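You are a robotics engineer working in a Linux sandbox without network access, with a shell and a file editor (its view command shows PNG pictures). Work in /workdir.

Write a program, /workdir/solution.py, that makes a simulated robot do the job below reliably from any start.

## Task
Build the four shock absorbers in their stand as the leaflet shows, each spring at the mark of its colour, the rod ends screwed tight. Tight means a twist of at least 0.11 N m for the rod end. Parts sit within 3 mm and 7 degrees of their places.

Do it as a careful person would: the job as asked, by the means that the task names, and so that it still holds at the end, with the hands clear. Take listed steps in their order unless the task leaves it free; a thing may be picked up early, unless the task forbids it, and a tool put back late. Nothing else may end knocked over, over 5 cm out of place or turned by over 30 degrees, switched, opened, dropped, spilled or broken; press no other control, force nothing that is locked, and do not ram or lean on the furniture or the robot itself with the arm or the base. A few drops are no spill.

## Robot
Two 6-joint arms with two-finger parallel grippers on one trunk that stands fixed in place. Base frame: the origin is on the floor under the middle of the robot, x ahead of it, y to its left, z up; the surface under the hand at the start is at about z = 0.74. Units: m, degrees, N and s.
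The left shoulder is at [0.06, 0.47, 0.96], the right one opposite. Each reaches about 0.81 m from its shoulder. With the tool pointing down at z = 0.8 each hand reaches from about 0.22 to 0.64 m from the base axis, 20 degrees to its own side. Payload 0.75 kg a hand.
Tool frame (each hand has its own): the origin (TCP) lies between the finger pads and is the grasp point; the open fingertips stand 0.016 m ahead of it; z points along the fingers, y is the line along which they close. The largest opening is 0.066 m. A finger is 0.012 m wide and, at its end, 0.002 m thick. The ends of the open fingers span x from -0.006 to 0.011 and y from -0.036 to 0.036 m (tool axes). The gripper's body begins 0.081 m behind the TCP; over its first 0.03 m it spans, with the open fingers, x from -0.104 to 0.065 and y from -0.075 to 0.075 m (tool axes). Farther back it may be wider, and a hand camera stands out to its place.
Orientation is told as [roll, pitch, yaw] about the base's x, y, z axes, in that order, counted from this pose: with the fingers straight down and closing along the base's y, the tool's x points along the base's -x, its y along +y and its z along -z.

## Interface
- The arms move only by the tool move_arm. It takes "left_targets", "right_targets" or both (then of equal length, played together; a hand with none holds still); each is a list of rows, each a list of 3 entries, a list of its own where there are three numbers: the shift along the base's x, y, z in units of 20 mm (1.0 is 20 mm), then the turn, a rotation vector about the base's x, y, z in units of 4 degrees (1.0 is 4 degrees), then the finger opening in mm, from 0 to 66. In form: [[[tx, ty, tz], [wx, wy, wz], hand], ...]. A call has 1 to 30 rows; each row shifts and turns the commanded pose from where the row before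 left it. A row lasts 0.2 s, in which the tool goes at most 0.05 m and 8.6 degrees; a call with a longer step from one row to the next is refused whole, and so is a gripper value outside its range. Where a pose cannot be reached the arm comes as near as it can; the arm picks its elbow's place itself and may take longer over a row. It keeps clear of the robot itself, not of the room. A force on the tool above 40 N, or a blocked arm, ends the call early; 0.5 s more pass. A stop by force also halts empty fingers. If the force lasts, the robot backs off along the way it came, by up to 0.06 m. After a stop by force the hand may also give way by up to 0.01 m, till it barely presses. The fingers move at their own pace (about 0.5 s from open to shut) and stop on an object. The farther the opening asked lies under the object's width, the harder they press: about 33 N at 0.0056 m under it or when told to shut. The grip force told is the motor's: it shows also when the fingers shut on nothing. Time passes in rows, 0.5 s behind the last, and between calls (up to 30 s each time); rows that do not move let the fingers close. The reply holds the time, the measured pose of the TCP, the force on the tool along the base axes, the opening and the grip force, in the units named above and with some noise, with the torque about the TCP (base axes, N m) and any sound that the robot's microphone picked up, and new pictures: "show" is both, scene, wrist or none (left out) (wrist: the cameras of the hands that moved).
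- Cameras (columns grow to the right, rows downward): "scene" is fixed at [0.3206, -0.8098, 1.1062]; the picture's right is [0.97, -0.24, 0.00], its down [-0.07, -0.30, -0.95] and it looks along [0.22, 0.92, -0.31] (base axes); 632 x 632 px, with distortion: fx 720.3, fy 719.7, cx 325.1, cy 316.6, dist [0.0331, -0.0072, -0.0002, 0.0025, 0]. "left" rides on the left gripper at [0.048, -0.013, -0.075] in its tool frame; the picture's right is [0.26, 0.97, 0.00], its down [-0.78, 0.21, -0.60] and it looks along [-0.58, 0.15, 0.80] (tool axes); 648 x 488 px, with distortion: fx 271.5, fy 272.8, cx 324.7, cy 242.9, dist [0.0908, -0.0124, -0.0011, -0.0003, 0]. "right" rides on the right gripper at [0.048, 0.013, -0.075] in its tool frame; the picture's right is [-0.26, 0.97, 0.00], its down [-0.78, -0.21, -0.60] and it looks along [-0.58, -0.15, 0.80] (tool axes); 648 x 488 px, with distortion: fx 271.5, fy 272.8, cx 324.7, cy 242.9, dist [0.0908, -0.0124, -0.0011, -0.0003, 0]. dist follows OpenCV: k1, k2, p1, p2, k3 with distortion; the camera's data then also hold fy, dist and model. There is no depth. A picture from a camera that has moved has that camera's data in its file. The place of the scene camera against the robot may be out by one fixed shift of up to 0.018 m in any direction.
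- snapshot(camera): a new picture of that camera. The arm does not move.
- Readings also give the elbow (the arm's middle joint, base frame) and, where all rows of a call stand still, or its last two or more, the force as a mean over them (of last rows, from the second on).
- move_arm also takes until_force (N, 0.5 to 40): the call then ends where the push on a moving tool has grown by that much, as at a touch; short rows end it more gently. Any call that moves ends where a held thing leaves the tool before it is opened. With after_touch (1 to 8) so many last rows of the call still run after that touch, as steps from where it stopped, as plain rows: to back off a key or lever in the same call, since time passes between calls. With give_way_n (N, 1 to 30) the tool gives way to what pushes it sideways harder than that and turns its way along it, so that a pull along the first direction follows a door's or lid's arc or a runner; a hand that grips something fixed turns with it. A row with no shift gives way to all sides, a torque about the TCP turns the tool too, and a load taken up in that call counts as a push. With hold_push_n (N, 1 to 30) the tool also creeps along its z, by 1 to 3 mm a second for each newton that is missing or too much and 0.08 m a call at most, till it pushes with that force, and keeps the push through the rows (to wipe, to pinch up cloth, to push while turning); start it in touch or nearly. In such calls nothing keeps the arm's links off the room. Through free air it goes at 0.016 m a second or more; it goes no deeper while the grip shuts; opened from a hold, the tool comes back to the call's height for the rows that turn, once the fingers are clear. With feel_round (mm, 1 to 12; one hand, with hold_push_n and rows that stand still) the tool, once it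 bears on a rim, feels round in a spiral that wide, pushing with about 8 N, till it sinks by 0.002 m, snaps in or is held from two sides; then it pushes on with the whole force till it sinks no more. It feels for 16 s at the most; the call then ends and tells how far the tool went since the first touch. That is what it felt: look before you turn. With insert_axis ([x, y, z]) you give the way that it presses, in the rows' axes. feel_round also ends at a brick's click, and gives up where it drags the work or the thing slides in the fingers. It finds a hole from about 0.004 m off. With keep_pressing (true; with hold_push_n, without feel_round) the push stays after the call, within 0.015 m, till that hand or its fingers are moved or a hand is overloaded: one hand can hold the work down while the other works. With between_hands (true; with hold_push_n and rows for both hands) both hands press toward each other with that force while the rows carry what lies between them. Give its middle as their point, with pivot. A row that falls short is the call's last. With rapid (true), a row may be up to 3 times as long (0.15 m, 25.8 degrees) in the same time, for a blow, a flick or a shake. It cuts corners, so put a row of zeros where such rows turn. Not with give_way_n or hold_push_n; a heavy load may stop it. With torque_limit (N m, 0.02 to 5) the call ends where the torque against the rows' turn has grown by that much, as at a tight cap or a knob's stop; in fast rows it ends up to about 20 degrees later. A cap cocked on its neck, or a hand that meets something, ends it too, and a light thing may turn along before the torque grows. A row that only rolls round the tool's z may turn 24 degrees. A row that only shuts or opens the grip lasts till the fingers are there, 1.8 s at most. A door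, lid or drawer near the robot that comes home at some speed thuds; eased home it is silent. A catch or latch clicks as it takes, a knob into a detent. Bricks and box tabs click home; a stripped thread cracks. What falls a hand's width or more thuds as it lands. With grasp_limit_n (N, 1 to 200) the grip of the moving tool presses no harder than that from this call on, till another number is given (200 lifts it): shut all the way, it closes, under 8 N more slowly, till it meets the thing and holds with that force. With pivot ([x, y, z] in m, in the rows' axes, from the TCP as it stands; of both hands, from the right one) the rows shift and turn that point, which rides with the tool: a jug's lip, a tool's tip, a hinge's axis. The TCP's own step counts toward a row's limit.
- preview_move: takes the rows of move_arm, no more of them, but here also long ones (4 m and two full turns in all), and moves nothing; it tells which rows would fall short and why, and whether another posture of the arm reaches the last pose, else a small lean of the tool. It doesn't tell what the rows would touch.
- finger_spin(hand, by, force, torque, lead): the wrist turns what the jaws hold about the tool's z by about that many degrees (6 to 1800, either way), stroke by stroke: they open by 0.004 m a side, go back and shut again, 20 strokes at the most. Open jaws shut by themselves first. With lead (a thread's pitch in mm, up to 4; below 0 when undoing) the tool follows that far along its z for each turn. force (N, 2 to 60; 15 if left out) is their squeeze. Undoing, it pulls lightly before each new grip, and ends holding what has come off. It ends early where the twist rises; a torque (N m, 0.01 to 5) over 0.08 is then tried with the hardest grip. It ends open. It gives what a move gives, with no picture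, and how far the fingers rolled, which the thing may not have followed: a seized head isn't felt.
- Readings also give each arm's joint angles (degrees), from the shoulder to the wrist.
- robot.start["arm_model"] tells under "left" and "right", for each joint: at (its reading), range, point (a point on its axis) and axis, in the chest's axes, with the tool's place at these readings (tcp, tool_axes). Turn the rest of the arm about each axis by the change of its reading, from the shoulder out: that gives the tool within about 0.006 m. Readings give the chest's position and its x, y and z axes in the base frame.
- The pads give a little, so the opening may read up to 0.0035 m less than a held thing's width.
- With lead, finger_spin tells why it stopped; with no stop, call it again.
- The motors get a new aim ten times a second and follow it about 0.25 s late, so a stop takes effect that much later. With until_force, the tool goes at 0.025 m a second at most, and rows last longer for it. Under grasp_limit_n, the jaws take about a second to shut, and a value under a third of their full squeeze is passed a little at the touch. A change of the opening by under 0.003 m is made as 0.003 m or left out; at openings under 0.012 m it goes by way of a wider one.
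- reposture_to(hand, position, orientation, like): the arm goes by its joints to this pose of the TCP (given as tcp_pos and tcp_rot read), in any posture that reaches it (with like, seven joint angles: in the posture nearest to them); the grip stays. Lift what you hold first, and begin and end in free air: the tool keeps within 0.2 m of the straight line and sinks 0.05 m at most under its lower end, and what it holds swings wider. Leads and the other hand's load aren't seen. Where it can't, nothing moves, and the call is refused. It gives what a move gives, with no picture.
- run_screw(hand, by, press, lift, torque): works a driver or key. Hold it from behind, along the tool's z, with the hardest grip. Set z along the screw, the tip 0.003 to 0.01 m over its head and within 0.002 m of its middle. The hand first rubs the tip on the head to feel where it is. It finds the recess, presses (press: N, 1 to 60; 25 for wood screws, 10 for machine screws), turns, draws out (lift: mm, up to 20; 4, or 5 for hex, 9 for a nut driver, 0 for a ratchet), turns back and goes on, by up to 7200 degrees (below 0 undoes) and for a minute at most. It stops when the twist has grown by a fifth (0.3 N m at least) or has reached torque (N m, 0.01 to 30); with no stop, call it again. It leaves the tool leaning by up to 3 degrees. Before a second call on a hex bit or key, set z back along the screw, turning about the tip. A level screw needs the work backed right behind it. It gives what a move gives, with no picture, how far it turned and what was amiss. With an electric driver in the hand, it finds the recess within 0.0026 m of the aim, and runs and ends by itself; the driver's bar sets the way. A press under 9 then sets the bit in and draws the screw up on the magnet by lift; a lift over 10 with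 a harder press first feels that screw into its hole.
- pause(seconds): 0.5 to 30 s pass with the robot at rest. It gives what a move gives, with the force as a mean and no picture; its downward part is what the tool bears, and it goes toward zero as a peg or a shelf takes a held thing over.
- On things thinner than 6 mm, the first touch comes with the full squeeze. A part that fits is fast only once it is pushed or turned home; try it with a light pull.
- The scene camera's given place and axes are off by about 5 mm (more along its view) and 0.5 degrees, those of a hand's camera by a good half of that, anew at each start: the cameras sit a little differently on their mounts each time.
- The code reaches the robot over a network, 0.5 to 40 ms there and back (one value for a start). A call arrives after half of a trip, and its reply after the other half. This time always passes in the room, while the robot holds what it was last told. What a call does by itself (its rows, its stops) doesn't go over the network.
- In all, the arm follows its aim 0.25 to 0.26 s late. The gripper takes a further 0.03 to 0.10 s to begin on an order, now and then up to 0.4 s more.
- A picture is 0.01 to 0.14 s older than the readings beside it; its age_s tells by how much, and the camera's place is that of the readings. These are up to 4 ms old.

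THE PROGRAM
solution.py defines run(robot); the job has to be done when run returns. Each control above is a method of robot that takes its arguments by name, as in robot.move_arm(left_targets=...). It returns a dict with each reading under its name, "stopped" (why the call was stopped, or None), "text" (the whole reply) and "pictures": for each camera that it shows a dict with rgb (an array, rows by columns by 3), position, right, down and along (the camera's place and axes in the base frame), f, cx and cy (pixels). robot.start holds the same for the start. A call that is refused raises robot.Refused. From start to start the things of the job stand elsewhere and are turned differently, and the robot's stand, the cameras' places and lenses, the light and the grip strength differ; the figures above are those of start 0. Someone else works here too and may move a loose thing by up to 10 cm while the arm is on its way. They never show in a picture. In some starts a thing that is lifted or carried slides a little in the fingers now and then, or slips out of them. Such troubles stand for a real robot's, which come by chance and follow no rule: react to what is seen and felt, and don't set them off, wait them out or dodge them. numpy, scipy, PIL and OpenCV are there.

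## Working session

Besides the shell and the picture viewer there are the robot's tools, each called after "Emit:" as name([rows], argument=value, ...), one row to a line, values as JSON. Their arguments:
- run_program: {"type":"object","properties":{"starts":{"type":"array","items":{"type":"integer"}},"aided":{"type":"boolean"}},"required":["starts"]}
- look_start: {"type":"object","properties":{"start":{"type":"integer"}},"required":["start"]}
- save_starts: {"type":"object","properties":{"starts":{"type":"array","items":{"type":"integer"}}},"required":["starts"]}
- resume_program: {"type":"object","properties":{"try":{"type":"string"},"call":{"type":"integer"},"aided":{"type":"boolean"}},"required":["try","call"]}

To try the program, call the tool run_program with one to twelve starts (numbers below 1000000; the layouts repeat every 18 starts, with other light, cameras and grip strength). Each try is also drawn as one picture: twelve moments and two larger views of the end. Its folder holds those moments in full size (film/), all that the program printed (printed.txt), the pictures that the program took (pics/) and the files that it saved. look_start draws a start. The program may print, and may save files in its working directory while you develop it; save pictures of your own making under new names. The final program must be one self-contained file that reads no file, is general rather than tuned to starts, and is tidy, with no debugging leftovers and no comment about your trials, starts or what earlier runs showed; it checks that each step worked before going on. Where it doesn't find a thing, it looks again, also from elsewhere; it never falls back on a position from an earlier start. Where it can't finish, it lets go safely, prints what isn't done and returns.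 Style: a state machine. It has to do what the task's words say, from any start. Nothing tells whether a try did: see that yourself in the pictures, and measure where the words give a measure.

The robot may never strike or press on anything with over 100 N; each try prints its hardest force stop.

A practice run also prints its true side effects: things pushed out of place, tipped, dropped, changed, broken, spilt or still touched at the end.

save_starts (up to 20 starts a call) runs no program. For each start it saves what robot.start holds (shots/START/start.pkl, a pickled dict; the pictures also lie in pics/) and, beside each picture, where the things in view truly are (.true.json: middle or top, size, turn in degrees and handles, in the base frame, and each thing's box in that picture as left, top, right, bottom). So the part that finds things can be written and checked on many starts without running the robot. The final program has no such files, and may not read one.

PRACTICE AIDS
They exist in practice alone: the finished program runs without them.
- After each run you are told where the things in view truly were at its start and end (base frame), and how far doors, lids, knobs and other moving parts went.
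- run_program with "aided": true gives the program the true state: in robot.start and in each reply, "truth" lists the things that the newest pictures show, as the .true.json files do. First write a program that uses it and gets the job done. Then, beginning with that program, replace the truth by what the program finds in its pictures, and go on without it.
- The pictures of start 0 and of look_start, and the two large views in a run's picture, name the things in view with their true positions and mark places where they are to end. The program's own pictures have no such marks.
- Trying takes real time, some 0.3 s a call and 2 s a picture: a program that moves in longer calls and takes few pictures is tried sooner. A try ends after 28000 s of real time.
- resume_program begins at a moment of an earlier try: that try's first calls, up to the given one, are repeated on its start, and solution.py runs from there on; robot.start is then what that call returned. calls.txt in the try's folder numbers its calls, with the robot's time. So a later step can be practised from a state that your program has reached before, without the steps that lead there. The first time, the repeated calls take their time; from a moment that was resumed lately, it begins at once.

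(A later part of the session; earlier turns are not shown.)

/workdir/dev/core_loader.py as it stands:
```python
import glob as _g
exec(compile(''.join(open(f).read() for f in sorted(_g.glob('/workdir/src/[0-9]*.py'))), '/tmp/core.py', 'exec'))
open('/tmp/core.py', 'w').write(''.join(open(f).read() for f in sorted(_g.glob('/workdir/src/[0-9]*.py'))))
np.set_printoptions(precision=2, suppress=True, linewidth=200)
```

```bash
cd /workdir && cat src/30_arm.py
```

```text
# ---------------------------------------------------------------- arms

SHOULDER = (60.0, 470.0, 960.0)
ELBOW = (59.5, 0.0, 300.0)
FOREARM, HAND = 300.0, 199.7
JOINT_LOW = np.array([-170.0, -95, 30, -168, 10, -170])
JOINT_HIGH = np.array([170.0, 67.5, 170, 168, 120, 170])
COMMAND_LOW = np.array([-174.0, -103, 16, -174, 3, -174])
COMMAND_HIGH = np.array([174.0, 69.5, 177, 174, 125, 174])
SAG = np.array([0, 1.25, 1.1, 6.0, 7.0, 0])
FRICTION = np.array([0.04, 0.8, 0.46, 0.14, 0.24, 0.15])
ROW_SHIFT, ROW_TURN, CALL_ROWS = 45.0, 8.0, 30
WIDEST = 66.0
NOMINAL_MOUNT = np.array([[-0.2560, -0.7756, -0.5770, 48.3], [0.9667, -0.2055, -0.1527, 12.8],
                          [-0.0005, -0.5969, 0.8023, -74.7], [0, 0, 0, 1]])
FINGER_TIP = 15.9
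FINGER_BLADE = Solid([(-0.7, 0, FINGER_TIP), (9.5, 0, FINGER_TIP), (-0.7, 2, FINGER_TIP), (9.5, 2, FINGER_TIP),
                      (15.4, 2.5, -15), (15.4, 15.1, -15), (-13, 15, -15), (-28, 6, -58), (-28, 24, -58),
                      (24, 5, -58), (24, 24, -58)])
FINGER_KNUCKLE = drum(12, 2, 22, 10).at(shift(22, 0, -45) @ rx(-90))
MIRROR = np.diag([1.0, -1, 1, 1])


def finger_solids(opening):
    return [solid.at(side @ shift(0, opening / 2, 0))
            for side in (np.eye(4), MIRROR) for solid in (FINGER_BLADE, FINGER_KNUCKLE)]


def finger_outline(opening):
    half = Outline.join([
        Outline.line((-0.72, 0.08, FINGER_TIP), (-20.8, 5.55, -40), 26, (-1, -1, 0), LIGHTER),
        Outline.line((0.5, 0.08, FINGER_TIP), (8.5, 0.08, FINGER_TIP), 7, (0, -1, 0.5), LIGHTER),
        Outline.line((9.5, 0.58, FINGER_TIP), (15.4, 15.1, -15), 18, (1, 0.5, 1), LIGHTER)]).at(shift(0, opening / 2, 0))
    return Outline.join([half, half.at(MIRROR)])


def links(sign, joints):
    """Frames of the shoulder, the elbow, the wrist and the tool in the base frame."""
    q = np.moveaxis(np.asarray(joints, float), -1, 0)
    shoulder = shift(SHOULDER[0], -sign * SHOULDER[1], SHOULDER[2]) @ rz(sign * q[0]) @ ry(q[1])
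    elbow = shoulder @ shift(*ELBOW) @ ry(q[2])
    wrist = elbow @ shift(0, 0, FOREARM) @ rz(sign * q[3]) @ ry(q[4])
    return shoulder, elbow, wrist, wrist @ rz(sign * q[5]) @ shift(0, 0, HAND)


def joints_for(sign, tool):
    """Joint angles, elbow up and wrist bent forward, for tool poses in the base frame; NaN out of reach."""
    wrist = tool[..., :3, 3] - HAND * tool[..., :3, 2] - [SHOULDER[0], -sign * SHOULDER[1], SHOULDER[2]]
    upper, crank = np.hypot(ELBOW[0], ELBOW[2]), np.arctan2(ELBOW[0], ELBOW[2])
    cosine = (length(wrist) ** 2 - upper ** 2 - FOREARM ** 2) / (2 * upper * FOREARM)
    bend = np.arccos(np.where(abs(cosine) <= 1, cosine, np.nan))
    waist = np.degrees(np.arctan2(wrist[..., 1], wrist[..., 0]))
    lift = np.degrees(np.arctan2(length(wrist[..., :2]), wrist[..., 2]) - crank
                      - np.arctan2(FOREARM * np.sin(bend), upper + FOREARM * cosine))
    elbow = np.degrees(bend + crank)
    rest = ry(-lift - elbow) @ rz(-waist) @ tool
    return np.stack([sign * waist, lift, elbow, sign * np.degrees(np.arctan2(rest[..., 1, 2], rest[..., 0, 2])),
                     np.degrees(np.arccos(np.clip(rest[..., 2, 2], -1, 1))),
                     sign * np.degrees(np.arctan2(rest[..., 2, 1], -rest[..., 2, 0]))], -1)


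def weight_levers(sign, joints):
    """Lever of the arm's own weight on each joint, in m of the hand's weight."""
    shoulder, elbow, wrist, tool = links(sign, joints)
    s, e, w = shoulder[..., :3, 3], elbow[..., :3, 3], wrist[..., :3, 3]
    hand, fore, upper = w + 90 * tool[..., :3, 2], (e + w) / 2, (s + e) / 2

    def lever(point, origin, axis):
        return (np.cross(point - origin, -UP) * axis).sum(-1) / 1000

    pitch = shoulder[..., :3, 1]
    none = np.zeros(s.shape[:-1])
    return np.stack([none, lever(hand, s, pitch) + 0.9 * lever(fore, s, pitch) + 0.8 * lever(upper, s, pitch),
                     lever(hand, e, pitch) + 0.9 * lever(fore, e, pitch), sign * lever(hand, w, elbow[..., :3, 2]),
                     lever(hand, w, wrist[..., :3, 1]), none], -1)


def hanging(heading, tilt, roll=0):
    """Tool orientation with the fingers tilted from straight down toward the heading."""
    return rz(heading) @ ry(180 - np.asarray(tilt)) @ rz(roll)


class Calibration:
    """Where the tool truly is for given joint readings, learnt from the camera's views of the stand.

    The unknowns are the joints' offsets, their give under the arm's weight, the base's place and the tool's.
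    """
    DOUBT = np.array([1.5, 1.5, 1.5, 4, 4, 3] + [0.01, 1.5, 1.5, 4, 4, 0.01]
                     + [12, 12, 3, 0.15, 0.15, 1.5] + [1.5, 1.5, 2.5, 0.3, 0.3, 0.3])

    def __init__(self, sign, base):
        self.sign, self.base = sign, base
        self.values = np.zeros(len(self.DOUBT))
        self.sightings = []

    def tool(self, joints, values=None):
        values = self.values if values is None else values
        true = joints + values[:6] + values[6:12] * weight_levers(self.sign, joints)
        return twist(values[12:18]) @ self.base @ links(self.sign, true)[3] @ twist(values[18:])

    def joints(self, tool):
        values = self.values
        true = joints_for(self.sign, inverse(twist(values[12:18]) @ self.base) @ tool @ inverse(twist(values[18:])))
        read = true - values[:6]
        for _ in range(2):
            read = true - values[:6] - values[6:12] * weight_levers(self.sign, read)
        return read

    def learn(self, joints, tool, spread):
        """Add a measured tool pose; sightings from postures like this one count the most."""
        self.sightings = self.sightings[:8] + self.sightings[8:][-30:] + [(joints, tool, spread)]
        postures, tools, spreads = (np.array(column) for column in zip(*self.sightings))
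        far = 1 - np.exp(-length((postures - joints) * [1, 1, 1, 0.4, 0.4, 0.4]) / 25)
        slack = (0.15 + 0.55 * far)[:, None] * [1, 1, 1, 0.3, 0.3, 0.3]
        whiten = np.linalg.inv(np.linalg.cholesky(spreads + slack[:, None] ** 2 * np.eye(6)))

        def misses(values):
            return (whiten @ gap(self.tool(postures, values), tools)[..., None])[..., 0]

        for step in range(3 if len(postures) < 8 else 1):
            miss = misses(self.values)
            trust = np.repeat(1 / (1 + (length(miss) / 6) ** 2), 6) if len(postures) > 3 else np.ones(miss.size)
            slopes = np.stack([(miss - misses(self.values + 0.01 * e)).ravel() / 0.01
                               for e in np.eye(len(self.values))], 1)
            weight = slopes.T @ (slopes * trust[:, None]) + np.diag(self.DOUBT ** -2.0)
            self.values = self.values + np.linalg.solve(
                weight, slopes.T @ (miss.ravel() * trust) - self.values / self.DOUBT ** 2)


class Blocked(Exception):
    """The robot ended a move early."""


class Arm:
    """One arm, moved in the world frame with the lag of its joints made good."""

    def __init__(self, robot, name, base):
        self.robot, self.name = robot, name
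        self.sign = 1 if name == "right" else -1
        self.model = Calibration(self.sign, base)
        self.mount = NOMINAL_MOUNT if self.sign > 0 else MIRROR @ NOMINAL_MOUNT @ np.diag([-1.0, 1, 1, 1])
        self.trim = np.zeros((2, 6))
        self.asked = WIDEST
        self.read(robot.start)
        self.command = self.joints.copy()

    def read(self, reply):
        self.reply = reply
        pose = shift(*np.array(reply[self.name + "_tcp_pos"]) * 1000)
        pose[:3, :3] = Rotation.from_euler("xyz", reply[self.name + "_tcp_rot"], degrees=True).as_matrix()
        self.joints = joints_for(self.sign, pose @ ry(180))
        if np.isnan(self.joints).any():
            self.joints = np.delete(reply[self.name + "_joint angles"], 2)
        self.opening = reply[self.name + "_grip_width"] * 1000

    @property
    def tool(self):
        return self.model.tool(self.joints)

    def can_reach(self, joints):
        return ((joints > JOINT_LOW) & (joints < JOINT_HIGH)).all(-1)

    def reposture(self, joints):
        """Go by the robot's own planner, after which the commanded pose is known exactly."""
        pose = links(self.sign, joints)[3] @ ry(180)
        angles = Rotation.from_matrix(pose[:3, :3]).as_euler("xyz", degrees=True)
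        self.read(self.robot.reposture_to(hand=self.name, position=(pose[:3, 3] / 1000).tolist(),
                                          orientation=angles.tolist(), like=np.insert(joints, 2, 0).tolist()))
        self.command = np.array(joints, float)

    def lag(self, joints, way):
        """How far the command has to lead a joint that is moving the given way."""
        return way * FRICTION - SAG * weight_levers(self.sign, joints) + np.where(way > 0, *self.trim)

    def follow(self, path, rest=0, picture=False, learn=True, **options):
        """Lead the joints along a path, one row to each of its points."""
        commands, reached, lead = [self.command], self.joints.copy(), self.command - self.joints
        way = np.zeros(6)
        for joints in path:
            moving = abs(joints - reached) > 0.02
            way = np.where(moving, np.sign(joints - reached), way)
            reached = np.where(moving, joints, reached)
            commands.append(reached + np.where(way == 0, lead, self.lag(reached, way)))
        commands[1:] = np.clip(commands[1:], COMMAND_LOW, COMMAND_HIGH)
        self.play(np.array(commands), rest, picture, **options)
        if learn:
            surprise = np.clip(self.command - self.joints - self.lag(self.joints, way), -0.3, 0.3) * abs(way)
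            calm = 1.0 if len(path) < 2 or abs(path[-1] - path[-2]).max() < 1.5 else 0.4
            self.trim += calm * surprise * np.where([way > 0, way < 0], 0.85, 0.35)
            self.trim = np.clip(self.trim, -0.9, 0.9)

    def play(self, commands, rest, picture, **options):
        """Send commanded joint angles as rows, split where a row would be too long."""
        poses = links(self.sign, commands)[3]
        steps = gap(poses[:-1], poses[1:]) if len(poses) > 1 else np.zeros((0, 6))
        rows = []
        for step in steps:
            pieces = int(max(length(step[:3]) / 49.5, length(step[3:]) / 8.5)) + 1
            rows += [[(step[:3] / pieces / 20).tolist(), (step[3:] / pieces / 4).tolist(), self.asked]] * pieces
        rows += [[[0, 0, 0], [0, 0, 0], self.asked]] * rest
        self.command = commands[-1]
        for first in range(0, len(rows), CALL_ROWS):
            if picture and first + CALL_ROWS >= len(rows):
                options["show"] = "wrist"
            self.read(self.robot.move_arm(**{self.name + "_targets": rows[first:first + CALL_ROWS]}, **options))
            if self.reply["stopped"]:
                self.command = self.joints + self.lag(self.joints, np.ones(6)) - FRICTION
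                raise Blocked(self.reply["stopped"])

    def paced(self, path, fastest=1.0):
        """A finely divided joint path resampled to rows that start and end gently."""
        poses = links(self.sign, path)[3]
        steps = gap(poses[:-1], poses[1:])
        cost = np.maximum.reduce([length(steps[:, :3]) / ROW_SHIFT, length(steps[:, 3:]) / ROW_TURN,
                                  abs(np.diff(path, axis=0)).max(1) / 12]) / fastest
        clock = np.r_[0, np.cumsum(cost + 1e-9)]
        rows = np.r_[0.45, np.ones(max(int(np.ceil(clock[-1] - 1.2)), 0)), 0.55, 0.2]
        ticks = np.cumsum(rows) / rows.sum() * clock[-1]
        return np.stack([np.interp(ticks, clock, column) for column in path.T], 1)

    def straight(self, goal, start=None):
        """Joint path that takes the tool straight to a pose."""
        start = self.tool if start is None else start
        vector = gap(start, goal)
        count = int(max(length(vector[:3]) / 5, length(vector[3:]) / 2)) + 2
        return self.model.joints(np.array([nudged(start, vector * t) for t in np.linspace(0, 1, count)]))

    def slide(self, goal, speed=15.0, **options):
        """Move the tool straight to a pose, by about so many mm a row."""
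        path = self.straight(goal)
        if np.isnan(path).any():
            raise Blocked("out of reach")
        self.follow(self.paced(path, speed / ROW_SHIFT), **options)

    def settle(self, goal, sideways=0.3, upward=0.8, tries=4):
        """Take out what is left of the way to a pose; says whether that worked."""
        for attempt in range(tries + 1):
            error = gap(self.tool, goal)
            if length(error[:2]) < sideways and abs(error[2]) < upward and length(error[3:]) < 0.7:
                return True
            joints = self.model.joints(goal)
            if attempt == tries or np.isnan(joints).any():
                return False
            self.follow([joints], rest=1)

    def grip(self, opening, force=None, picture=False):
        self.asked = float(np.clip(opening, 0, WIDEST))
        options = {"grasp_limit_n": force} if force else {}
        self.play(self.command[None], 1, picture, **options)

    def view(self, picture=None):
        """The hand camera's picture that came with the last reply, or a new one."""
        picture = picture or (self.reply.get("pictures") or {}).get(self.name)
        if picture is None:
            self.play(self.command[None], 1, True)
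            picture = self.reply["pictures"][self.name]
        tool = self.tool
        return View(picture, tool @ self.mount, [solid.at(tool) for solid in finger_solids(self.opening)])

    def find_mount(self, view):
        """Measure where the camera sits on the hand by the outline of the open fingers."""
        outline = finger_outline(self.opening)
        own = View({"rgb": view.rgb, "f": view.focal[0], "fy": view.focal[1], "cx": view.centre[0],
                    "cy": view.centre[1], "dist": view.lens}, self.mount)
        own.rgb = 60 * np.log(view.rgb + 20)

        def visible(pose):
            placed = outline.at(pose @ shift(*-self.mount[:3, 3]))
            return placed[own.shows(placed.points)]

        fit = fit_outline(own, visible, Fit(shift(*self.mount[:3, 3]), [4, 4, 4, 0.3, 0.3, 0.3]), (24, 20, 12, 6, 3), 8)
        own.rgb = view.rgb
        fit = fit_outline(own, visible, Fit(fit.pose, [2, 2, 2, 0.3, 0.3, 0.3]), (2, 2))
        if fit.found > 50:
            self.mount = inverse(fit.pose @ shift(*-self.mount[:3, 3])) @ self.mount
        return fit.found > 50
```

```bash
cd /workdir && cat src/40_stand.py src/50_parts.py src/60_plan.py
```

```text
# ---------------------------------------------------------------- the stand

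BOARD_HEIGHT = 749.0
PLATE_TOP, BLOCK_TOP = 8.2, 20.8
SLOTS = (-72.0, -24.0, 24.0, 72.0)
LABEL_X, LABEL_Y = (-38.75, -21.6), (6.0, 90.0)
STAND_BLOCK = box((-17.45, 17.45), (-97.5, 97.5), (0, BLOCK_TOP))
STAND_PLATE = box((-41.1, 40.8), (-103.9, 103.9), (0, PLATE_TOP))
STAND_OUTLINE = Outline.join(
    [Outline.rectangle(LABEL_X, LABEL_Y, PLATE_TOP, (28, 8), (0, 0.5, 0.5)),
     Outline.rectangle(LABEL_X, (-LABEL_Y[1], -LABEL_Y[0]), PLATE_TOP, (28, 8), (0, 0, 1)),
     Outline.rectangle((-41.1, 40.8), (-103.9, 103.9), PLATE_TOP, (40, 16), (0, 0, -1)),
     Outline.rectangle((-17.45, 17.45), (-97.5, 97.5), BLOCK_TOP, (40, 8), DARKER)]
    + [Outline.rectangle((-4.1, 4.1), (y - 6.55, y + 6.55), BLOCK_TOP, (5, 3), LIGHTER) for y in SLOTS])


def search_labels(view, reach, turns):
    """Match the red and the yellow mark against the picture laid flat; gives a score and the stand's pose."""
    cell = 2.0
    smooth = cv2.GaussianBlur(view.rgb, (0, 0), 1) + 8
    red = np.clip(np.log(smooth[..., 0] / smooth[..., 1]) - 0.3, 0, 0.8)
    yellow = np.clip(np.log(smooth[..., 1] / smooth[..., 2]) - 0.6, 0, 0.8) * (red < 0.2)
    ticks = np.arange(-reach - 120, reach + 121, cell)
    grid = np.stack(np.meshgrid(ticks, ticks, [PLATE_TOP], indexing="ij"), -1)[:, :, 0]
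    pixels = view.project(grid)
    inside = ((pixels > 0) & (pixels < view.rgb.shape[1::-1])).all(-1)
    flats = [sample(layer, pixels) * inside for layer in (red, yellow)]
    ticks = np.arange(-120, 121, cell)
    patch = np.stack(np.meshgrid(ticks, ticks, [0], indexing="ij"), -1)[:, :, 0]
    best = (-np.inf, None)
    for turn, size in itertools.product(turns, (0.88, 1.0, 1.13)):
        own = carry(rz(-turn), patch) / size
        scores = []
        for flat, side in zip(flats, (1, -1)):
            outside = np.maximum(abs(own[..., 0] - np.mean(LABEL_X)) - np.ptp(LABEL_X) / 2,
                                 abs(side * own[..., 1] - np.mean(LABEL_Y)) - np.ptp(LABEL_Y) / 2)
            inner, rim = outside < 0, (outside > 1) & (outside < 8)
            kernel = (inner / inner.sum() - rim / rim.sum()).astype(np.float32)
            scores.append(cv2.matchTemplate(flat.astype(np.float32), kernel, cv2.TM_CCORR))
        score = np.minimum(*scores) + 0.5 * sum(scores)
        i, j = np.unravel_index(np.argmax(score), score.shape)
        if score[i, j] > best[0]:
            place = np.array([i * cell - reach, j * cell - reach, 0])
            best = (score[i, j], shift(*(view.eye + (place - view.eye) / size)) @ rz(turn))
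    return best


def fit_stand(view, guess, radii, others=()):
    def visible(pose):
        outline = STAND_OUTLINE.at(pose)
        outline = outline[~STAND_BLOCK.at(pose).hides(view.eye, outline.points, -0.2)]
        return outline[view.shows(outline.points, others, 2.0)]

    return fit_outline(view, visible, guess, radii)


def sight_stand(arm, view, guess, radii, others=()):
    """Take the camera's pose from the stand's edges and teach it to the arm's model."""
    fit = fit_stand(view, guess, radii, others)
    if fit.found < 70 or fit.share < 0.4:
        return False
    view.move_to(inverse(fit.pose) @ view.pose)
    tool = view.pose @ inverse(arm.mount)
    lever = np.eye(6)
    lever[:3, 3:] = np.radians(np.cross(np.eye(3), tool[:3, 3])).T
    arm.model.learn(arm.joints, tool, 2 * lever @ fit.spread @ lever.T)
    return True


# ---------------------------------------------------------------- parts

BOARD_X, BOARD_Y, TABLE_TOP = (-186.0, 140.0), (-300.0, 300.0), -9.0


def ground_at(points, margin=0.0):
    """Height of the board or the table under the points."""
    x, y = points[..., 0], points[..., 1]
    on_board = (x > BOARD_X[0] - margin) & (x < BOARD_X[1] + margin) & (y > BOARD_Y[0] - margin) & (y < BOARD_Y[1] + margin)
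    return np.where(on_board, 0.0, TABLE_TOP)


def ball_chain(start, end, radius):
    count = int(length(np.subtract(end, start)) / max(radius, 4)) + 2
    return np.c_[np.linspace(start, end, count), np.full(count, radius)]


def upright_chain(low, high, radius):
    return ball_chain((0, 0, low), (0, 0, high), radius)


def balls_at(pose, balls):
    return np.c_[carry(pose, balls[:, :3]), balls[:, 3]]


class Kind:
    """A kind of part. Its frame has the origin under its foot and z up, as it stands in the finished job."""

    def __init__(self, name, height, width, seat, balls):
        self.name, self.height, self.width, self.seat, self.balls = name, height, width, seat, balls


DAMPER = Kind("damper", 105, 17.5, 8.2, np.vstack([upright_chain(5, 6, 6), upright_chain(17, 18, 12.5),
                                                   upright_chain(27, 54, 9), upright_chain(63, 103, 2)]))
COLLAR = Kind("collar", 9, 24, 33.0, np.c_[ring_points(8.5, 4.5, 10), np.full(10, 5.0)])
SPRING = Kind("spring", 58, 23, 42.0, upright_chain(9, 49, 13))
CUP = Kind("cup", 14, 23, 93.0, np.c_[ring_points(6, 8, 8), np.full(8, 7.0)])
ROD_END = Kind("rod end", 24, 10, 107.0, upright_chain(4, 19, 6))


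class Part:
    def __init__(self, kind, pose, colour=None):
        self.kind, self.pose, self.colour = kind, pose, colour
        self.slot = None

    @property
    def middle(self):
        return carry(self.pose, (0, 0, self.kind.height / 2))

    @property
    def tilt(self):
        return angle_between(self.pose[:3, 2], UP)

    @property
    def balls(self):
        return balls_at(self.pose, self.kind.balls)


PEGS = [(65.6, -135.0 - 48 * i) for i in range(4)]
PINS = [(-94.4, -135.0 - 48 * i) for i in range(4)]
RACK_X, RACK_Y = (-21.0, 7.5), [135.0 + 48 * i for i in range(4)]
FIXED_BALLS = np.vstack(
    [ball_chain((x, -90, 12), (x, 90, 12), 9.5) for x in (-9, 9)]
    + [ball_chain((x, -98, 1), (x, 98, 1), 7.5) for x in (-36, -24, 24, 36)]
    + [[(x, y, 7, 9.5)] for x, y in PEGS] + [[(x, y, 4, 2.5)] for x, y in PINS]
    + [ball_chain((x, RACK_Y[0] - 13, 5), (x, RACK_Y[-1] + 13, 5), 4) for x in RACK_X]
    + [[(x, y + side, 13, 3)] for x in RACK_X for y in RACK_Y for side in (-11, 11)]
    + [[(245, 370, 10, 110)]])
LEAFLET_X, LEAFLET_LEAN = 188.0, 0.36


# ---------------------------------------------------------------- planning

HAND_BODY = [box((-32, 30), (-75, 75), (-100, -60)), box((28, 66), (-25, 25), (-97, -75)),
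             Solid([(x, y, z) for x, z in ((-100, -98), (-110, -120), (-65, -139), (-30, -135), (-30, -115))
                    for y in (-25, 25)]), box((-36, 36), (-38, 38), (-225, -100))]
BODY_MARGIN = 6.0


def clearance(tools, opening, balls, ignore_tips=False):
    """Room to spare in mm for the hand at each of the tool poses."""
    shape = tools.shape[:-2]
    tools = tools.reshape(-1, 4, 4)
    fingers = finger_solids(opening)
    room = np.full(len(tools), 40.0)
    for solids, margin in ((fingers, 0.0), (HAND_BODY, BODY_MARGIN)):
        own = np.vstack([solid.corners for solid in solids])
        corners = carry(tools, own)
        above = corners[..., 2] - ground_at(corners, 4)
        if ignore_tips:
            above = above + 8 * (own[:, 2] > 0)
        before = (LEAFLET_X + LEAFLET_LEAN * corners[..., 2] - corners[..., 0]) * 0.94
        room = np.minimum(room, np.minimum(above, before).min(-1) - margin)
    local = carry(inverse(tools), balls[:, :3])
    for solid, margin in [(solid, 0.0) for solid in fingers] + [(solid, BODY_MARGIN) for solid in HAND_BODY]:
        low, high = solid.corners.min(0), solid.corners.max(0)
        which, ball = np.nonzero(np.maximum(low - local, local - high).max(-1) - balls[:, 3] < 20 + margin)
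        np.minimum.at(room, which, solid.distance(local[which, ball]) - balls[ball, 3] - margin)
    return np.minimum(room, 20).reshape(shape)


def joint_comfort(joints):
    """Zero for a posture well inside the arm's range, rising toward its ends, infinite outside."""
    inside = np.minimum(joints - JOINT_LOW, JOINT_HIGH - joints)
    cost = (np.clip(1 - inside / [20, 8, 22, 20, 12, 15], 0, 1) ** 2 * [1, 2, 4, 1, 3, 1]).sum(-1)
    return np.where((inside > [0, 0.5, 3, 3, 2, 3]).all(-1), cost, np.inf)


def raised(pose, height):
    return shift(0, 0, height) @ pose


class Grasp:
    """The tool's pose in a part's frame: the fingers slant to the part's axis, with the camera above or below."""

    def __init__(self, height, slant, camera_above, depth=14.0, across=4.4, cost=0.0):
        self.slant, self.camera_above, self.cost = slant, camera_above, cost
        self.tool = shift(0, 0, height) @ hanging(0, slant, 180 * camera_above) @ shift(-across, 0, -depth)


TURNS = np.arange(0, 360, 7.5)


def rate_poses(arm, tools, rises, opening, balls):
    """Cost and joint angles of tool poses that are approached from straight above."""
    stack = np.array([raised(tools, rise) for rise in rises])
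    joints = arm.model.joints(stack)
    cost = joint_comfort(joints).max(0)
    cost[(abs(np.diff(joints, axis=0)) > 60).any((0, 2))] = np.inf
    usable = np.isfinite(cost)
    if usable.any():
        room = clearance(stack[:, usable], opening, balls, True).min(0)
        cost[usable] += np.where(room > 0.5, 6 * np.exp(-np.maximum(room, 0) / 4), np.inf)
    return cost, joints[0]
```

```bash
cd /workdir && cat dev/harness.py dev/probe.py dev/p2.py dev/logs.py build.sh
```

```text
# ================= development harness (not part of the final program)
import pickle, sys, types, zlib, os, time, traceback
np.set_printoptions(precision=2, suppress=True, linewidth=200)
def _register():
    m = types.ModuleType('sol'); sys.modules['sol'] = m
    for k, v in list(globals().items()):
        if isinstance(v, (type, types.FunctionType)) and getattr(v, '__module__', '') in (globals().get('__name__', 'builtins'), 'sol', 'builtins') and k[0] != '_':
            try: v.__module__ = 'sol'
            except TypeError: continue
            setattr(m, k, v)
def _slim(rep):
    o = {k: v for k, v in rep.items() if k != 'pictures'}
    o['pictures'] = {h: dict({k: v for k, v in p.items() if k != 'rgb'}, crc=zlib.crc32(np.ascontiguousarray(p['rgb']).tobytes())) for h, p in (rep.get('pictures') or {}).items()}
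    return o
class Spy:
    def __init__(s, robot):
        s._r = robot; s.start = robot.start; s.Refused = robot.Refused; s.n = 0; s.last = robot.start; s.f = open('log.pkl', 'wb'); s.truth = robot.start.get('truth')
        s.note('call', name='start', args={}, rep=_slim(robot.start))
    def note(s, kind, **d):
        pickle.dump(dict(d, kind=kind, n=s.n), s.f); s.f.flush()
    def __getattr__(s, name):
        if name.startswith('__'): raise AttributeError(name)
        def f(**k):
            rep = getattr(s._r, name)(**k); s.n += 1
            if 'clock' in rep: s.last = rep
            if rep.get('truth') is not None and rep.get('pictures'): s.truth = rep['truth']
            s.note('call', name=name, args=k, rep=_slim(rep)); return rep
        return f
class _P(pickle.Pickler):
    def persistent_id(s, o):
        if isinstance(o, Spy): return 'robot'
        if isinstance(o, dict) and 'pictures' in o and 'stopped' in o: return 'reply'
        if isinstance(o, View): return 'view'
def checkpoint(spy, state, tag=''):
    os.makedirs('ck', exist_ok=True)
    with open('ck/%04d.pkl' % spy.n, 'wb') as f: _P(f).dump(state)
def restore(spy, path):
    class U(pickle.Unpickler):
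        def persistent_load(s, i): return {'robot': spy, 'reply': spy.start if spy else None, 'view': None}[i]
    return U(open(path, 'rb')).load()
class P: pass
def shot(st, arm, tag):
    v = arm.view(); pic = arm.reply['pictures'][arm.name]
    arm.robot.note('view', tag=tag, hand=arm.name, pose=v.pose, tool=arm.tool, mount=arm.mount, opening=arm.opening, crc=zlib.crc32(np.ascontiguousarray(pic['rgb']).tobytes()), S=st.S, truth=arm.reply.get('truth'))
    return v
def fresh(st, arm, tag, sight=False):
    arm.play(arm.command[None], 1, True); v = shot(st, arm, tag)
    if sight:
        p0 = v.pose.copy(); ok = sight_stand(arm, v, Fit(np.eye(4), [3, 3, 3, 1, 1, 1]), (5, 3, 2, 2)); print('  sight', tag, ok, gap(p0, v.pose))
        if ok: shot(st, arm, tag + '+')
    return v
def things(st, spy, word):
    return [(np.array(t['centre']) * 1000 - st.S, t) for t in spy.truth if word in t['name']]
def near(st, spy, word, p):
    L = things(st, spy, word)
    return min(L, key=lambda a: length(a[0] - p)) if L else (np.full(3, np.nan), dict(tilt=None, yaw=None))
def tell(st, arm, tag, word=None, goal=None):
    r = arm.reply; s = '%s t=%.0f n=%d %s p=%s' % (tag, r['clock'], arm.robot.n, arm.name[0], arm.tool[:3, 3])
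    if goal is not None: s += ' err=%s' % gap(goal, arm.tool)
    s += ' w=%.1f f=%.1f' % (arm.opening, r[arm.name + '_gripper_force'])
    if word:
        c, t = near(st, arm.robot, word, arm.tool[:3, 3]); s += ' | %s %s tilt %s yaw %s' % (word, c, t['tilt'], t['yaw'])
    print(s + ''.join(' [%s: %s]' % (k, r[k]) for k in r if 'sound' in k or 'reach' in k or 'hear' in k))
def jgo(arm, T, **k):
    q = arm.model.joints(T); assert arm.can_reach(q), ('unreachable', q)
    arm.follow(arm.paced(np.linspace(arm.joints, q, 40)), **k)
def lifted(T, dz): return shift(0, 0, dz) @ T
def travel(arm, T, z=150, **k):
    A = arm.tool; A2 = lifted(A, max(0, z - A[2, 3])); B = lifted(T, max(0, z - T[2, 3]))
    path = np.vstack([arm.straight(A2), np.linspace(arm.model.joints(A2), arm.model.joints(B), 40), arm.straight(T, B)])
    assert not np.isnan(path).any(), 'unreachable'
    arm.follow(arm.paced(path), **k)
PARK = {'left': np.array([-10, 0, 95, 0, 80, 0.]), 'right': np.array([-10, 0, 95, 0, 80, 0.])}
def park(arm):
    A = arm.tool; A2 = lifted(A, max(0, 150 - A[2, 3]))
    arm.follow(arm.paced(np.vstack([arm.straight(A2), np.linspace(arm.model.joints(A2), PARK[arm.name], 40)])))
def setup(spy):
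    st = P(); d = min([t['centre'] for t in spy.start['truth'] if 'damper' in t['name']], key=lambda c: c[1])
    st.S = np.array([d[0] * 1000 - 2.6, d[1] * 1000 - 135, 749]); st.parts = [true_part(st, t) for t in spy.start['truth']]
    st.arms = {h: Arm(spy, h, shift(*-st.S)) for h in ('left', 'right')}
    for a in st.arms.values():
        print('mount', a.find_mount(a.view())); a.reposture(PARK[a.name])
    for a in st.arms.values():
        s = a.sign
        for k, (az, tilt, roll, d) in enumerate(((30, 10, 0, 260), (65, 35, -30, 230), (10, 40, 30, 200), (40, 25, 60, 220), (45, 20, -70, 200))):
            R = hanging(s * az, tilt, s * roll); T = R.copy(); T[:3, 3] = -R[:3, :3] @ (a.mount[:3, 3] + d * unit(np.array([-0.25, -0.1 * s, 1])))
            jgo(a, T, rest=2, picture=True); v = shot(st, a, 'cal'); G = search_labels(v, 50, np.arange(-6, 7, 3))[1] if k < 3 else np.eye(4)
            p0 = v.pose.copy(); print('cal', a.name, sight_stand(a, v, Fit(G, [8, 8, 20, 6, 6, 3]), (10, 8, 6, 4, 2.5, 2)), gap(p0, v.pose))
        park(a)
    return st
def watch(st, arm, point, az, tilt=35, d=190):
    R = hanging(az, tilt); T = R.copy(); T[:3, 3] = np.array(point) - R[:3, :3] @ (arm.mount[:3, 3] + d * unit(np.array([-0.28, -0.1 * arm.sign, 1])))
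    travel(arm, T, rest=1)
def grasp_in_part(height, beta, depth=11, roll=0):
    """tool pose in the part's frame"""
    return shift(0, 0, height) @ hanging(0, beta, roll) @ shift(-3.5, 0, -depth)
def pick(st, a, T, word, opening, force, back=None):
    a.asked = opening; H = lifted(T, 45)
    travel(a, H, rest=1, picture=True); shot(st, a, word + ' hover'); tell(st, a, 'hover', word, H)
    a.slide(lifted(T, 12), 12); a.settle(lifted(T, 12)); fresh(st, a, word + ' low'); a.slide(T, 5); a.settle(T); tell(st, a, 'down', None, T)
    a.grip(0, force); tell(st, a, 'grip'); a.play(a.command[None], 2, True); shot(st, a, word + ' shut'); tell(st, a, 'shut', word, T)
    a.slide(lifted(T, 50), 12, rest=1, picture=True); shot(st, a, word + ' up'); tell(st, a, 'up', word)
def run(robot):
    _register(); spy = Spy(robot)
    st = restore(spy, RESUME) if RESUME else setup(spy)
    def ck(tag): checkpoint(spy, st); print('CK', tag, spy.n)
    if not RESUME: ck('setup')
    try: stage(st, spy, st.arms['left'], st.arms['right'], ck)
    except Exception: print(traceback.format_exc()[-700:])
    ck('end')
KINDS = {'shock damper': DAMPER, 'preload collar': COLLAR, 'coil spring': SPRING, 'spring cup': CUP, 'rod end': ROD_END}
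def true_part(st, t):
    k = KINDS[t['name']]; c = np.array(t['centre']) * 1000 - st.S
    T = shift(*c) @ (rz(t['yaw'] + 90) @ ry(t['tilt']) if t['tilt'] > 30 else np.eye(4)) @ shift(0, 0, -k.height / 2)
    if t['tilt'] < 30: T[2, 3] = t['foot_top_z'][0] * 1000 - st.S[2]
    return Part(k, T)
def world_balls(st, but=None):
    return np.vstack([FIXED_BALLS] + [p.balls for p in st.parts if p is not but])
def plan(st, arm, part, goal, grasps, rise, same_turn=False, show=False):
    B = world_balls(st, part); best = (np.inf,)
    for g in grasps:
        A = part.pose @ rz(TURNS) @ g.tool; C = goal @ rz(TURNS) @ g.tool
        ca, qa = rate_poses(arm, A, (0, 15, 35, 60), part.kind.width + 16, B); ca[abs(A[:, 2, 1]) > 0.6] = np.inf
        cb, qb = rate_poses(arm, C, np.linspace(0, rise, 5), part.kind.width + 10, B)
        tot = ca[:, None] + cb[None] + g.cost + np.nan_to_num(abs(qa[:, None] - qb[None]).max(-1)) / 150
        if same_turn: tot[(TURNS[:, None] - TURNS[None]) % 180 != 0] = np.inf
        i, j = np.unravel_index(np.argmin(tot), tot.shape)
        if show: print('  g', g.slant, g.camera_above, '%.1f' % tot[i, j], TURNS[i], TURNS[j], qa[i].round(), qb[j].round())
        if tot[i, j] < best[0]: best = (tot[i, j], g, A[i], C[j])
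    return best
RESUME = None
def stage(st, spy, L, R, ck):
    p = min([p for p in st.parts if p.kind is DAMPER], key=lambda p: p.middle[1])
    y = SLOTS[1]; goal = shift(0, y, DAMPER.seat)
    c, g, A, C = plan(st, L, p, goal, [Grasp(43, b, 0, 11) for b in (62, 66, 70)], 40, True); print(c, g.slant)
    pick(st, L, A, 'damper', 30, 20); ck('picked')
    watch(st, R, (0, y, 50), 65, 40, 170)
    T = lifted(C, 40); travel(L, T, 130, rest=1); fresh(st, L, 'above', True); tell(st, L, 'above', 'damper', T); fresh(st, R, 'side', True)
    T = lifted(C, 17); L.slide(T, 8); L.settle(T); fresh(st, L, 'near', True); L.settle(T); tell(st, L, 'near', 'damper', T); fresh(st, R, 'side', True)
    st.C = C; st.p = p; ck('near')
    for dx in (-2, -1.5, -1, -.5, 0, .5, 1, 1.5, 2):
        T = shift(dx, 0, 17) @ C; L.slide(T, 5); ok = L.settle(T, 0.2); n = spy.n; e0 = gap(T, L.tool)
        T = shift(dx, 0, 8) @ C; L.slide(T, 2, rest=1, picture=True, learn=False); shot(st, L, 'try'); tell(st, L, 'dx %s %s' % (dx, e0[:3]), 'damper', T)
import glob, pickle, zlib, json, os, sys
import numpy as np
from PIL import Image
exec(open('/workdir/dev/core_loader.py').read())
def records(run):
    f = open(run + '/log.pkl', 'rb'); o = []
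    while True:
        try: o.append(pickle.load(f))
        except Exception: return o
_idx = {}
def picture(run, crc):
    if run not in _idx:
        c = run + '/crc.json'
        if not os.path.exists(c):
            json.dump({zlib.crc32(np.array(Image.open(p).convert('RGB')).tobytes()): p for p in glob.glob(run + '/pics/*.png')}, open(c, 'w'))
        _idx[run] = json.load(open(c))
    p = _idx[run][str(crc)]; d = json.load(open(p[:-3] + 'json')); d['rgb'] = np.array(Image.open(p).convert('RGB')); return d
def view_of(run, r):
    return View(picture(run, r['crc']), r['pose'], [s.at(r['pose'] @ inverse(r['mount'])) for s in finger_solids(r['opening'])])
def views(run, word=''):
    return [r for r in records(run) if r['kind'] == 'view' and word in r['tag']]
def sheet(ims, cols, name='/tmp/a.png'):
    h = max(i.shape[0] for i in ims); w = max(i.shape[1] for i in ims); ims = [np.pad(i, ((0, h - i.shape[0]), (0, w - i.shape[1]), (0, 0))) for i in ims]
    ims += [ims[0] * 0] * (-len(ims) % cols)
    Image.fromarray(np.vstack([np.hstack(ims[i:i + cols]) for i in range(0, len(ims), cols)]).astype('u1')).save(name)
def bright(rgb, g=0.7): return (255 * (np.clip(rgb, 0, 255) / 255.) ** g).astype('u1')
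def label(im, t):
    im = np.ascontiguousarray(im); cv2.putText(im, t, (3, 14), 0, .5, (0, 255, 0), 1); return im
def crop(v, P, half, size=400, pts=None, g=0.7):
    """upright perspective crop around a world point, half width in mm"""
    P = np.array(P, float); f = unit(P - v.eye); a = unit(np.cross(f, UP)); b = np.cross(f, a); t = np.linspace(-half, half, size)
    uv = v.project(P + a * t[None, :, None] + b * t[:, None, None]).astype('f4')
    im = bright(cv2.remap(v.rgb, uv[..., 0], uv[..., 1], cv2.INTER_CUBIC), g)
    for Q, col in pts or []:
        if not len(Q): continue
        d = np.atleast_2d(Q) - v.eye; d = d / (d @ f)[:, None] * length(P - v.eye)
        for x, y in zip(d @ a, d @ b): cv2.circle(im, (int(round((x + half) / 2 / half * (size - 1) * 16)), int(round((y + half) / 2 / half * (size - 1) * 16))), 14, col, -1, cv2.LINE_AA, 4)
    return im
def flat(v, T, half, z0, z1, res=0.1, g=0.7, grid=5):
    """picture laid on the plane through a part's axis that faces the camera"""
    e = carry(inverse(T), v.eye); a = unit(np.array([-e[1], e[0], 0])); u = np.arange(-half, half, res); w = np.arange(z1, z0, -res)
    uv = v.project(carry(T, (a * u[None, :, None] + UP * w[:, None, None]).reshape(-1, 3))).reshape(len(w), len(u), 2).astype('f4')
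    im = bright(cv2.remap(v.rgb, uv[..., 0], uv[..., 1], cv2.INTER_CUBIC), g)
    for k in range(int(np.ceil(z0 / grid)) * grid, int(z1), grid):
        y = int(round((z1 - k) / res)); im[y - 1:y, ::4] = (0, 255, 0); cv2.putText(im, str(k), (0, y - 2), 0, .4, (0, 255, 0))
    for k in range(-int(half // grid) * grid, int(half), grid): im[::4, int(round((k + half) / res))] = (0, 255, 0)
    return im
#!/bin/bash
cd /workdir; cat src/[0-9]*.py > /tmp/core.py
if [ "$1" = final ]; then cp /tmp/core.py solution.py; else cat /tmp/core.py dev/harness.py "$@" > solution.py; fi
python -c "import ast;ast.parse(open('solution.py').read())"
```

View /workdir/start0/pics/000_scene.png

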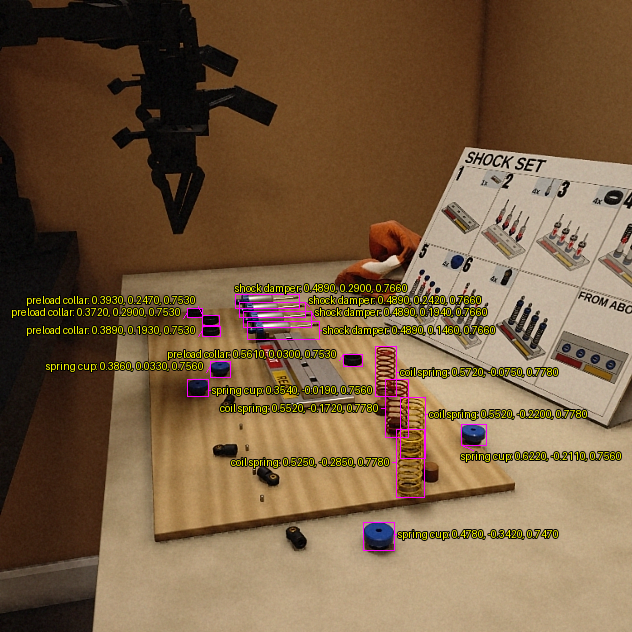

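```bash
cd /workdir && ls runs/008_start2 runs/008_start2/ck runs/009_start2 && cat runs/008_start2/printed.txt && cat dev/p3.py dev/lag.py && cat runs/009_start2/printed.txt | head -80
```

```text
runs/008_start2:
calls.txt
ck
film
film.png
log.pkl
pics
printed.txt
solution.py

runs/008_start2/ck:
0014.pkl
0029.pkl
0044.pkl
0098.pkl

runs/009_start2:
calls.txt
ck
film
film.png
log.pkl
pics
printed.txt
solution.py
mount True
mount True
cal left True [8.16 5.77 1.88 0.06 3.79 2.11]
cal left True [-1.4   1.45 -0.4  -0.28  0.01  0.03]
cal left True [-0.32  0.32 -1.24  0.17 -0.16 -0.03]
cal left True [-0.38  0.05 -0.39 -0.1  -0.05 -0.12]
cal left True [0.25 0.14 0.73 0.1  0.26 0.07]
cal right True [ 4.86 -3.52  0.7  -2.68 -0.06  1.8 ]
cal right True [-1.72 -0.05 -0.85 -0.07  0.13  0.45]
cal right True [-10.46  -7.52 -35.78   1.22 -11.9    2.25]
cal right True [12.14  1.53  7.31  0.15  4.78  0.93]
cal right True [0.39 0.05 0.84 0.01 0.24 0.11]
CK setup 14
2.9470637043159478 70
hover t=56 n=15 l p=[  0.02 133.68  71.28] err=[-0.97 -1.32  0.45  0.03  0.43 -0.44] w=30.0 f=0.1 | damper [  2.6 135.   17. ] tilt 90 yaw -90.0
down t=67 n=26 l p=[  0.05 135.24  25.66] err=[-0.94  0.24 -0.17  0.11  0.09 -0.05] w=30.0 f=0.2
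grip t=69 n=27 l p=[ -0.03 134.74  25.76] w=16.7 f=18.8
shut t=70 n=28 l p=[  0.17 134.74  25.76] err=[-0.83 -0.26 -0.07  0.01  0.09 -0.02] w=16.7 f=18.8 | damper [  3.6 135.   17. ] tilt 90 yaw -90.0
up t=72 n=29 l p=[  1.8  134.39  74.81] w=16.7 f=18.4 | damper [  4.6 135.   66. ] tilt 90 yaw -91.0
CK picked 29
  sight above False [ 0.  0.  0. -0. -0. -0.]
above t=80 n=32 l p=[ 26.42   0.97 109.86] err=[35.25 24.97 10.76 -2.55 -0.89  5.04] w=16.7 f=18.7 | damper [ 35.6   3.  113. ] tilt 3 yaw -85.0
  sight side True [-0.44  0.84 -1.95  0.12 -0.47 -0.08]
  sight near False [ 0.  0.  0.  0. -0. -0.]
near t=92 n=43 l p=[20.92 -1.08 78.94] err=[29.75 22.92  2.85 -2.79 -0.09  4.55] w=16.7 f=18.9 | damper [30.6  0.  83. ] tilt 3 yaw -86.0
  sight side True [ 0.07 -0.15 -0.96  0.09 -0.16  0.12]
CK near 44
dx -2 [32.29 25.26  0.85] t=105 n=50 l p=[24.93  1.64 70.71] err=[35.76 25.64  3.61 -1.89 -0.52  4.8 ] w=16.7 f=18.8 | damper [33.6  3.  74. ] tilt 2 yaw -85.0
dx -1.5 [34.06 27.89 -1.61] t=118 n=56 l p=[27.01  1.23 73.21] err=[37.34 25.23  6.11 -2.17 -0.63  4.94] w=16.7 f=19.0 | damper [36.6  3.  76. ] tilt 2 yaw -85.0
dx -1 [34.57 28.1  -0.51] t=130 n=62 l p=[27.56  1.61 73.67] err=[37.4  25.61  6.58 -2.08 -0.3   4.92] w=16.7 f=18.3 | damper [36.6  4.  77. ] tilt 2 yaw -85.0
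dx -0.5 [34.84 27.89  0.33] t=143 n=68 l p=[28.2   1.34 74.97] err=[37.53 25.34  7.87 -1.97 -0.8   4.9 ] w=16.7 f=19.0 | damper [37.6  3.  79. ] tilt 2 yaw -85.0
dx 0 [34.54 27.48  0.51] t=156 n=74 l p=[27.71  0.74 73.44] err=[36.54 24.74  6.34 -2.19 -0.43  4.44] w=16.7 f=18.7 | damper [36.6  3.  77. ] tilt 2 yaw -86.0
dx 0.5 [34.38 27.69 -0.35] t=168 n=80 l p=[28.58  1.37 74.63] err=[36.91 25.37  7.53 -1.95 -0.91  4.6 ] w=16.7 f=18.8 | damper [37.6  3.  78. ] tilt 2 yaw -85.0
dx 1 [34.   27.87 -0.01] t=180 n=86 l p=[29.39  0.55 74.49] err=[37.23 24.55  7.39 -2.13 -0.71  4.53] w=16.7 f=19.1 | damper [38.6  2.  78. ] tilt 2 yaw -85.0
dx 1.5 [33.72 27.57 -0.31] t=193 n=92 l p=[29.2   1.12 74.64] err=[36.53 25.12  7.55 -1.7  -0.45  4.64] w=16.7 f=18.4 | damper [37.6  3.  78. ] tilt 2 yaw -85.0
dx 2 [34.47 27.37  0.62] t=205 n=98 l p=[29.44  0.14 74.79] err=[36.27 24.14  7.7  -1.49 -0.64  4.1 ] w=16.7 f=19.2 | damper [38.6  2.  78. ] tilt 2 yaw -86.0
CK end 98
RESUME = None
def setup(spy):
    st = P(); st.arms = {h: Arm(spy, h, np.eye(4)) for h in ('left', 'right')}
    for a in st.arms.values(): a.reposture(PARK[a.name])
    return st
def stage(st, spy, L, R, ck):
    for a, q in ((L, np.array([45., 40, 73, -80, 55, 110])), (R, np.array([45., 30, 85, 25, 35, 150]))):
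        a.reposture(q)
        for j in range(6):
            b = FRICTION[j]; e = np.eye(6)[j]
            def step(d, rest=1, tag=''):
                a.play(np.array([a.command, a.command + d * e]), rest, False); spy.note('id', hand=a.name, j=j, d=d, cmd=a.command.copy(), rep=_slim(a.reply))
            step(2 * b + 1); step(0, 0); step(0, 0); step(.1); step(.1); step(.2); step(0, 0)
            step(-2 * b + .2)
            for k in range(6): step(-.1)
            step(-.5); step(0, 0); step(0, 0); step(2 * b); step(.1); step(.1); step(-b - .7)
        a.reposture(PARK[a.name])
exec(open('/workdir/dev/logs.py').read())
run,h,n0,n1='/workdir/runs/'+sys.argv[1],sys.argv[2],int(sys.argv[3]),int(sys.argv[4]); sg=1 if h=='right' else -1
class Rb: pass
cmd=None; t=0
for r in records(run):
    if r['kind']=='call':
        p=r['rep']; a=r['args']; Q=[]
        if r['name']=='reposture_to' and a['hand']==h: cmd=links(sg,np.delete(a['like'],2))[3]
        if cmd is None: continue
        for row in a.get(h+'_targets',[]): cmd=nudged(cmd,np.r_[np.array(row[0])*20,np.array(row[1])*4]); Q.append(joints_for(sg,cmd))
        if a.get(h+'_targets') and n0<=r['n']<=n1:
            rb=Rb(); rb.start=p; A=Arm(rb,h,np.eye(4)); qc=joints_for(sg,cmd); print(r['n'],len(Q),'%.1fs'%(p['clock']-t),qc,qc-A.joints,[(k,p[k]) for k in p if not k.startswith(('left_','right_','chest')) and 'allow' not in k and k not in('stopped','clock','text','pictures','truth')])
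            if len(sys.argv)>5 and r['n']==int(sys.argv[5]): print(np.array(Q)); print(p['text'])
        t=p.get('clock',t)
CK setup 2
CK end 258
```

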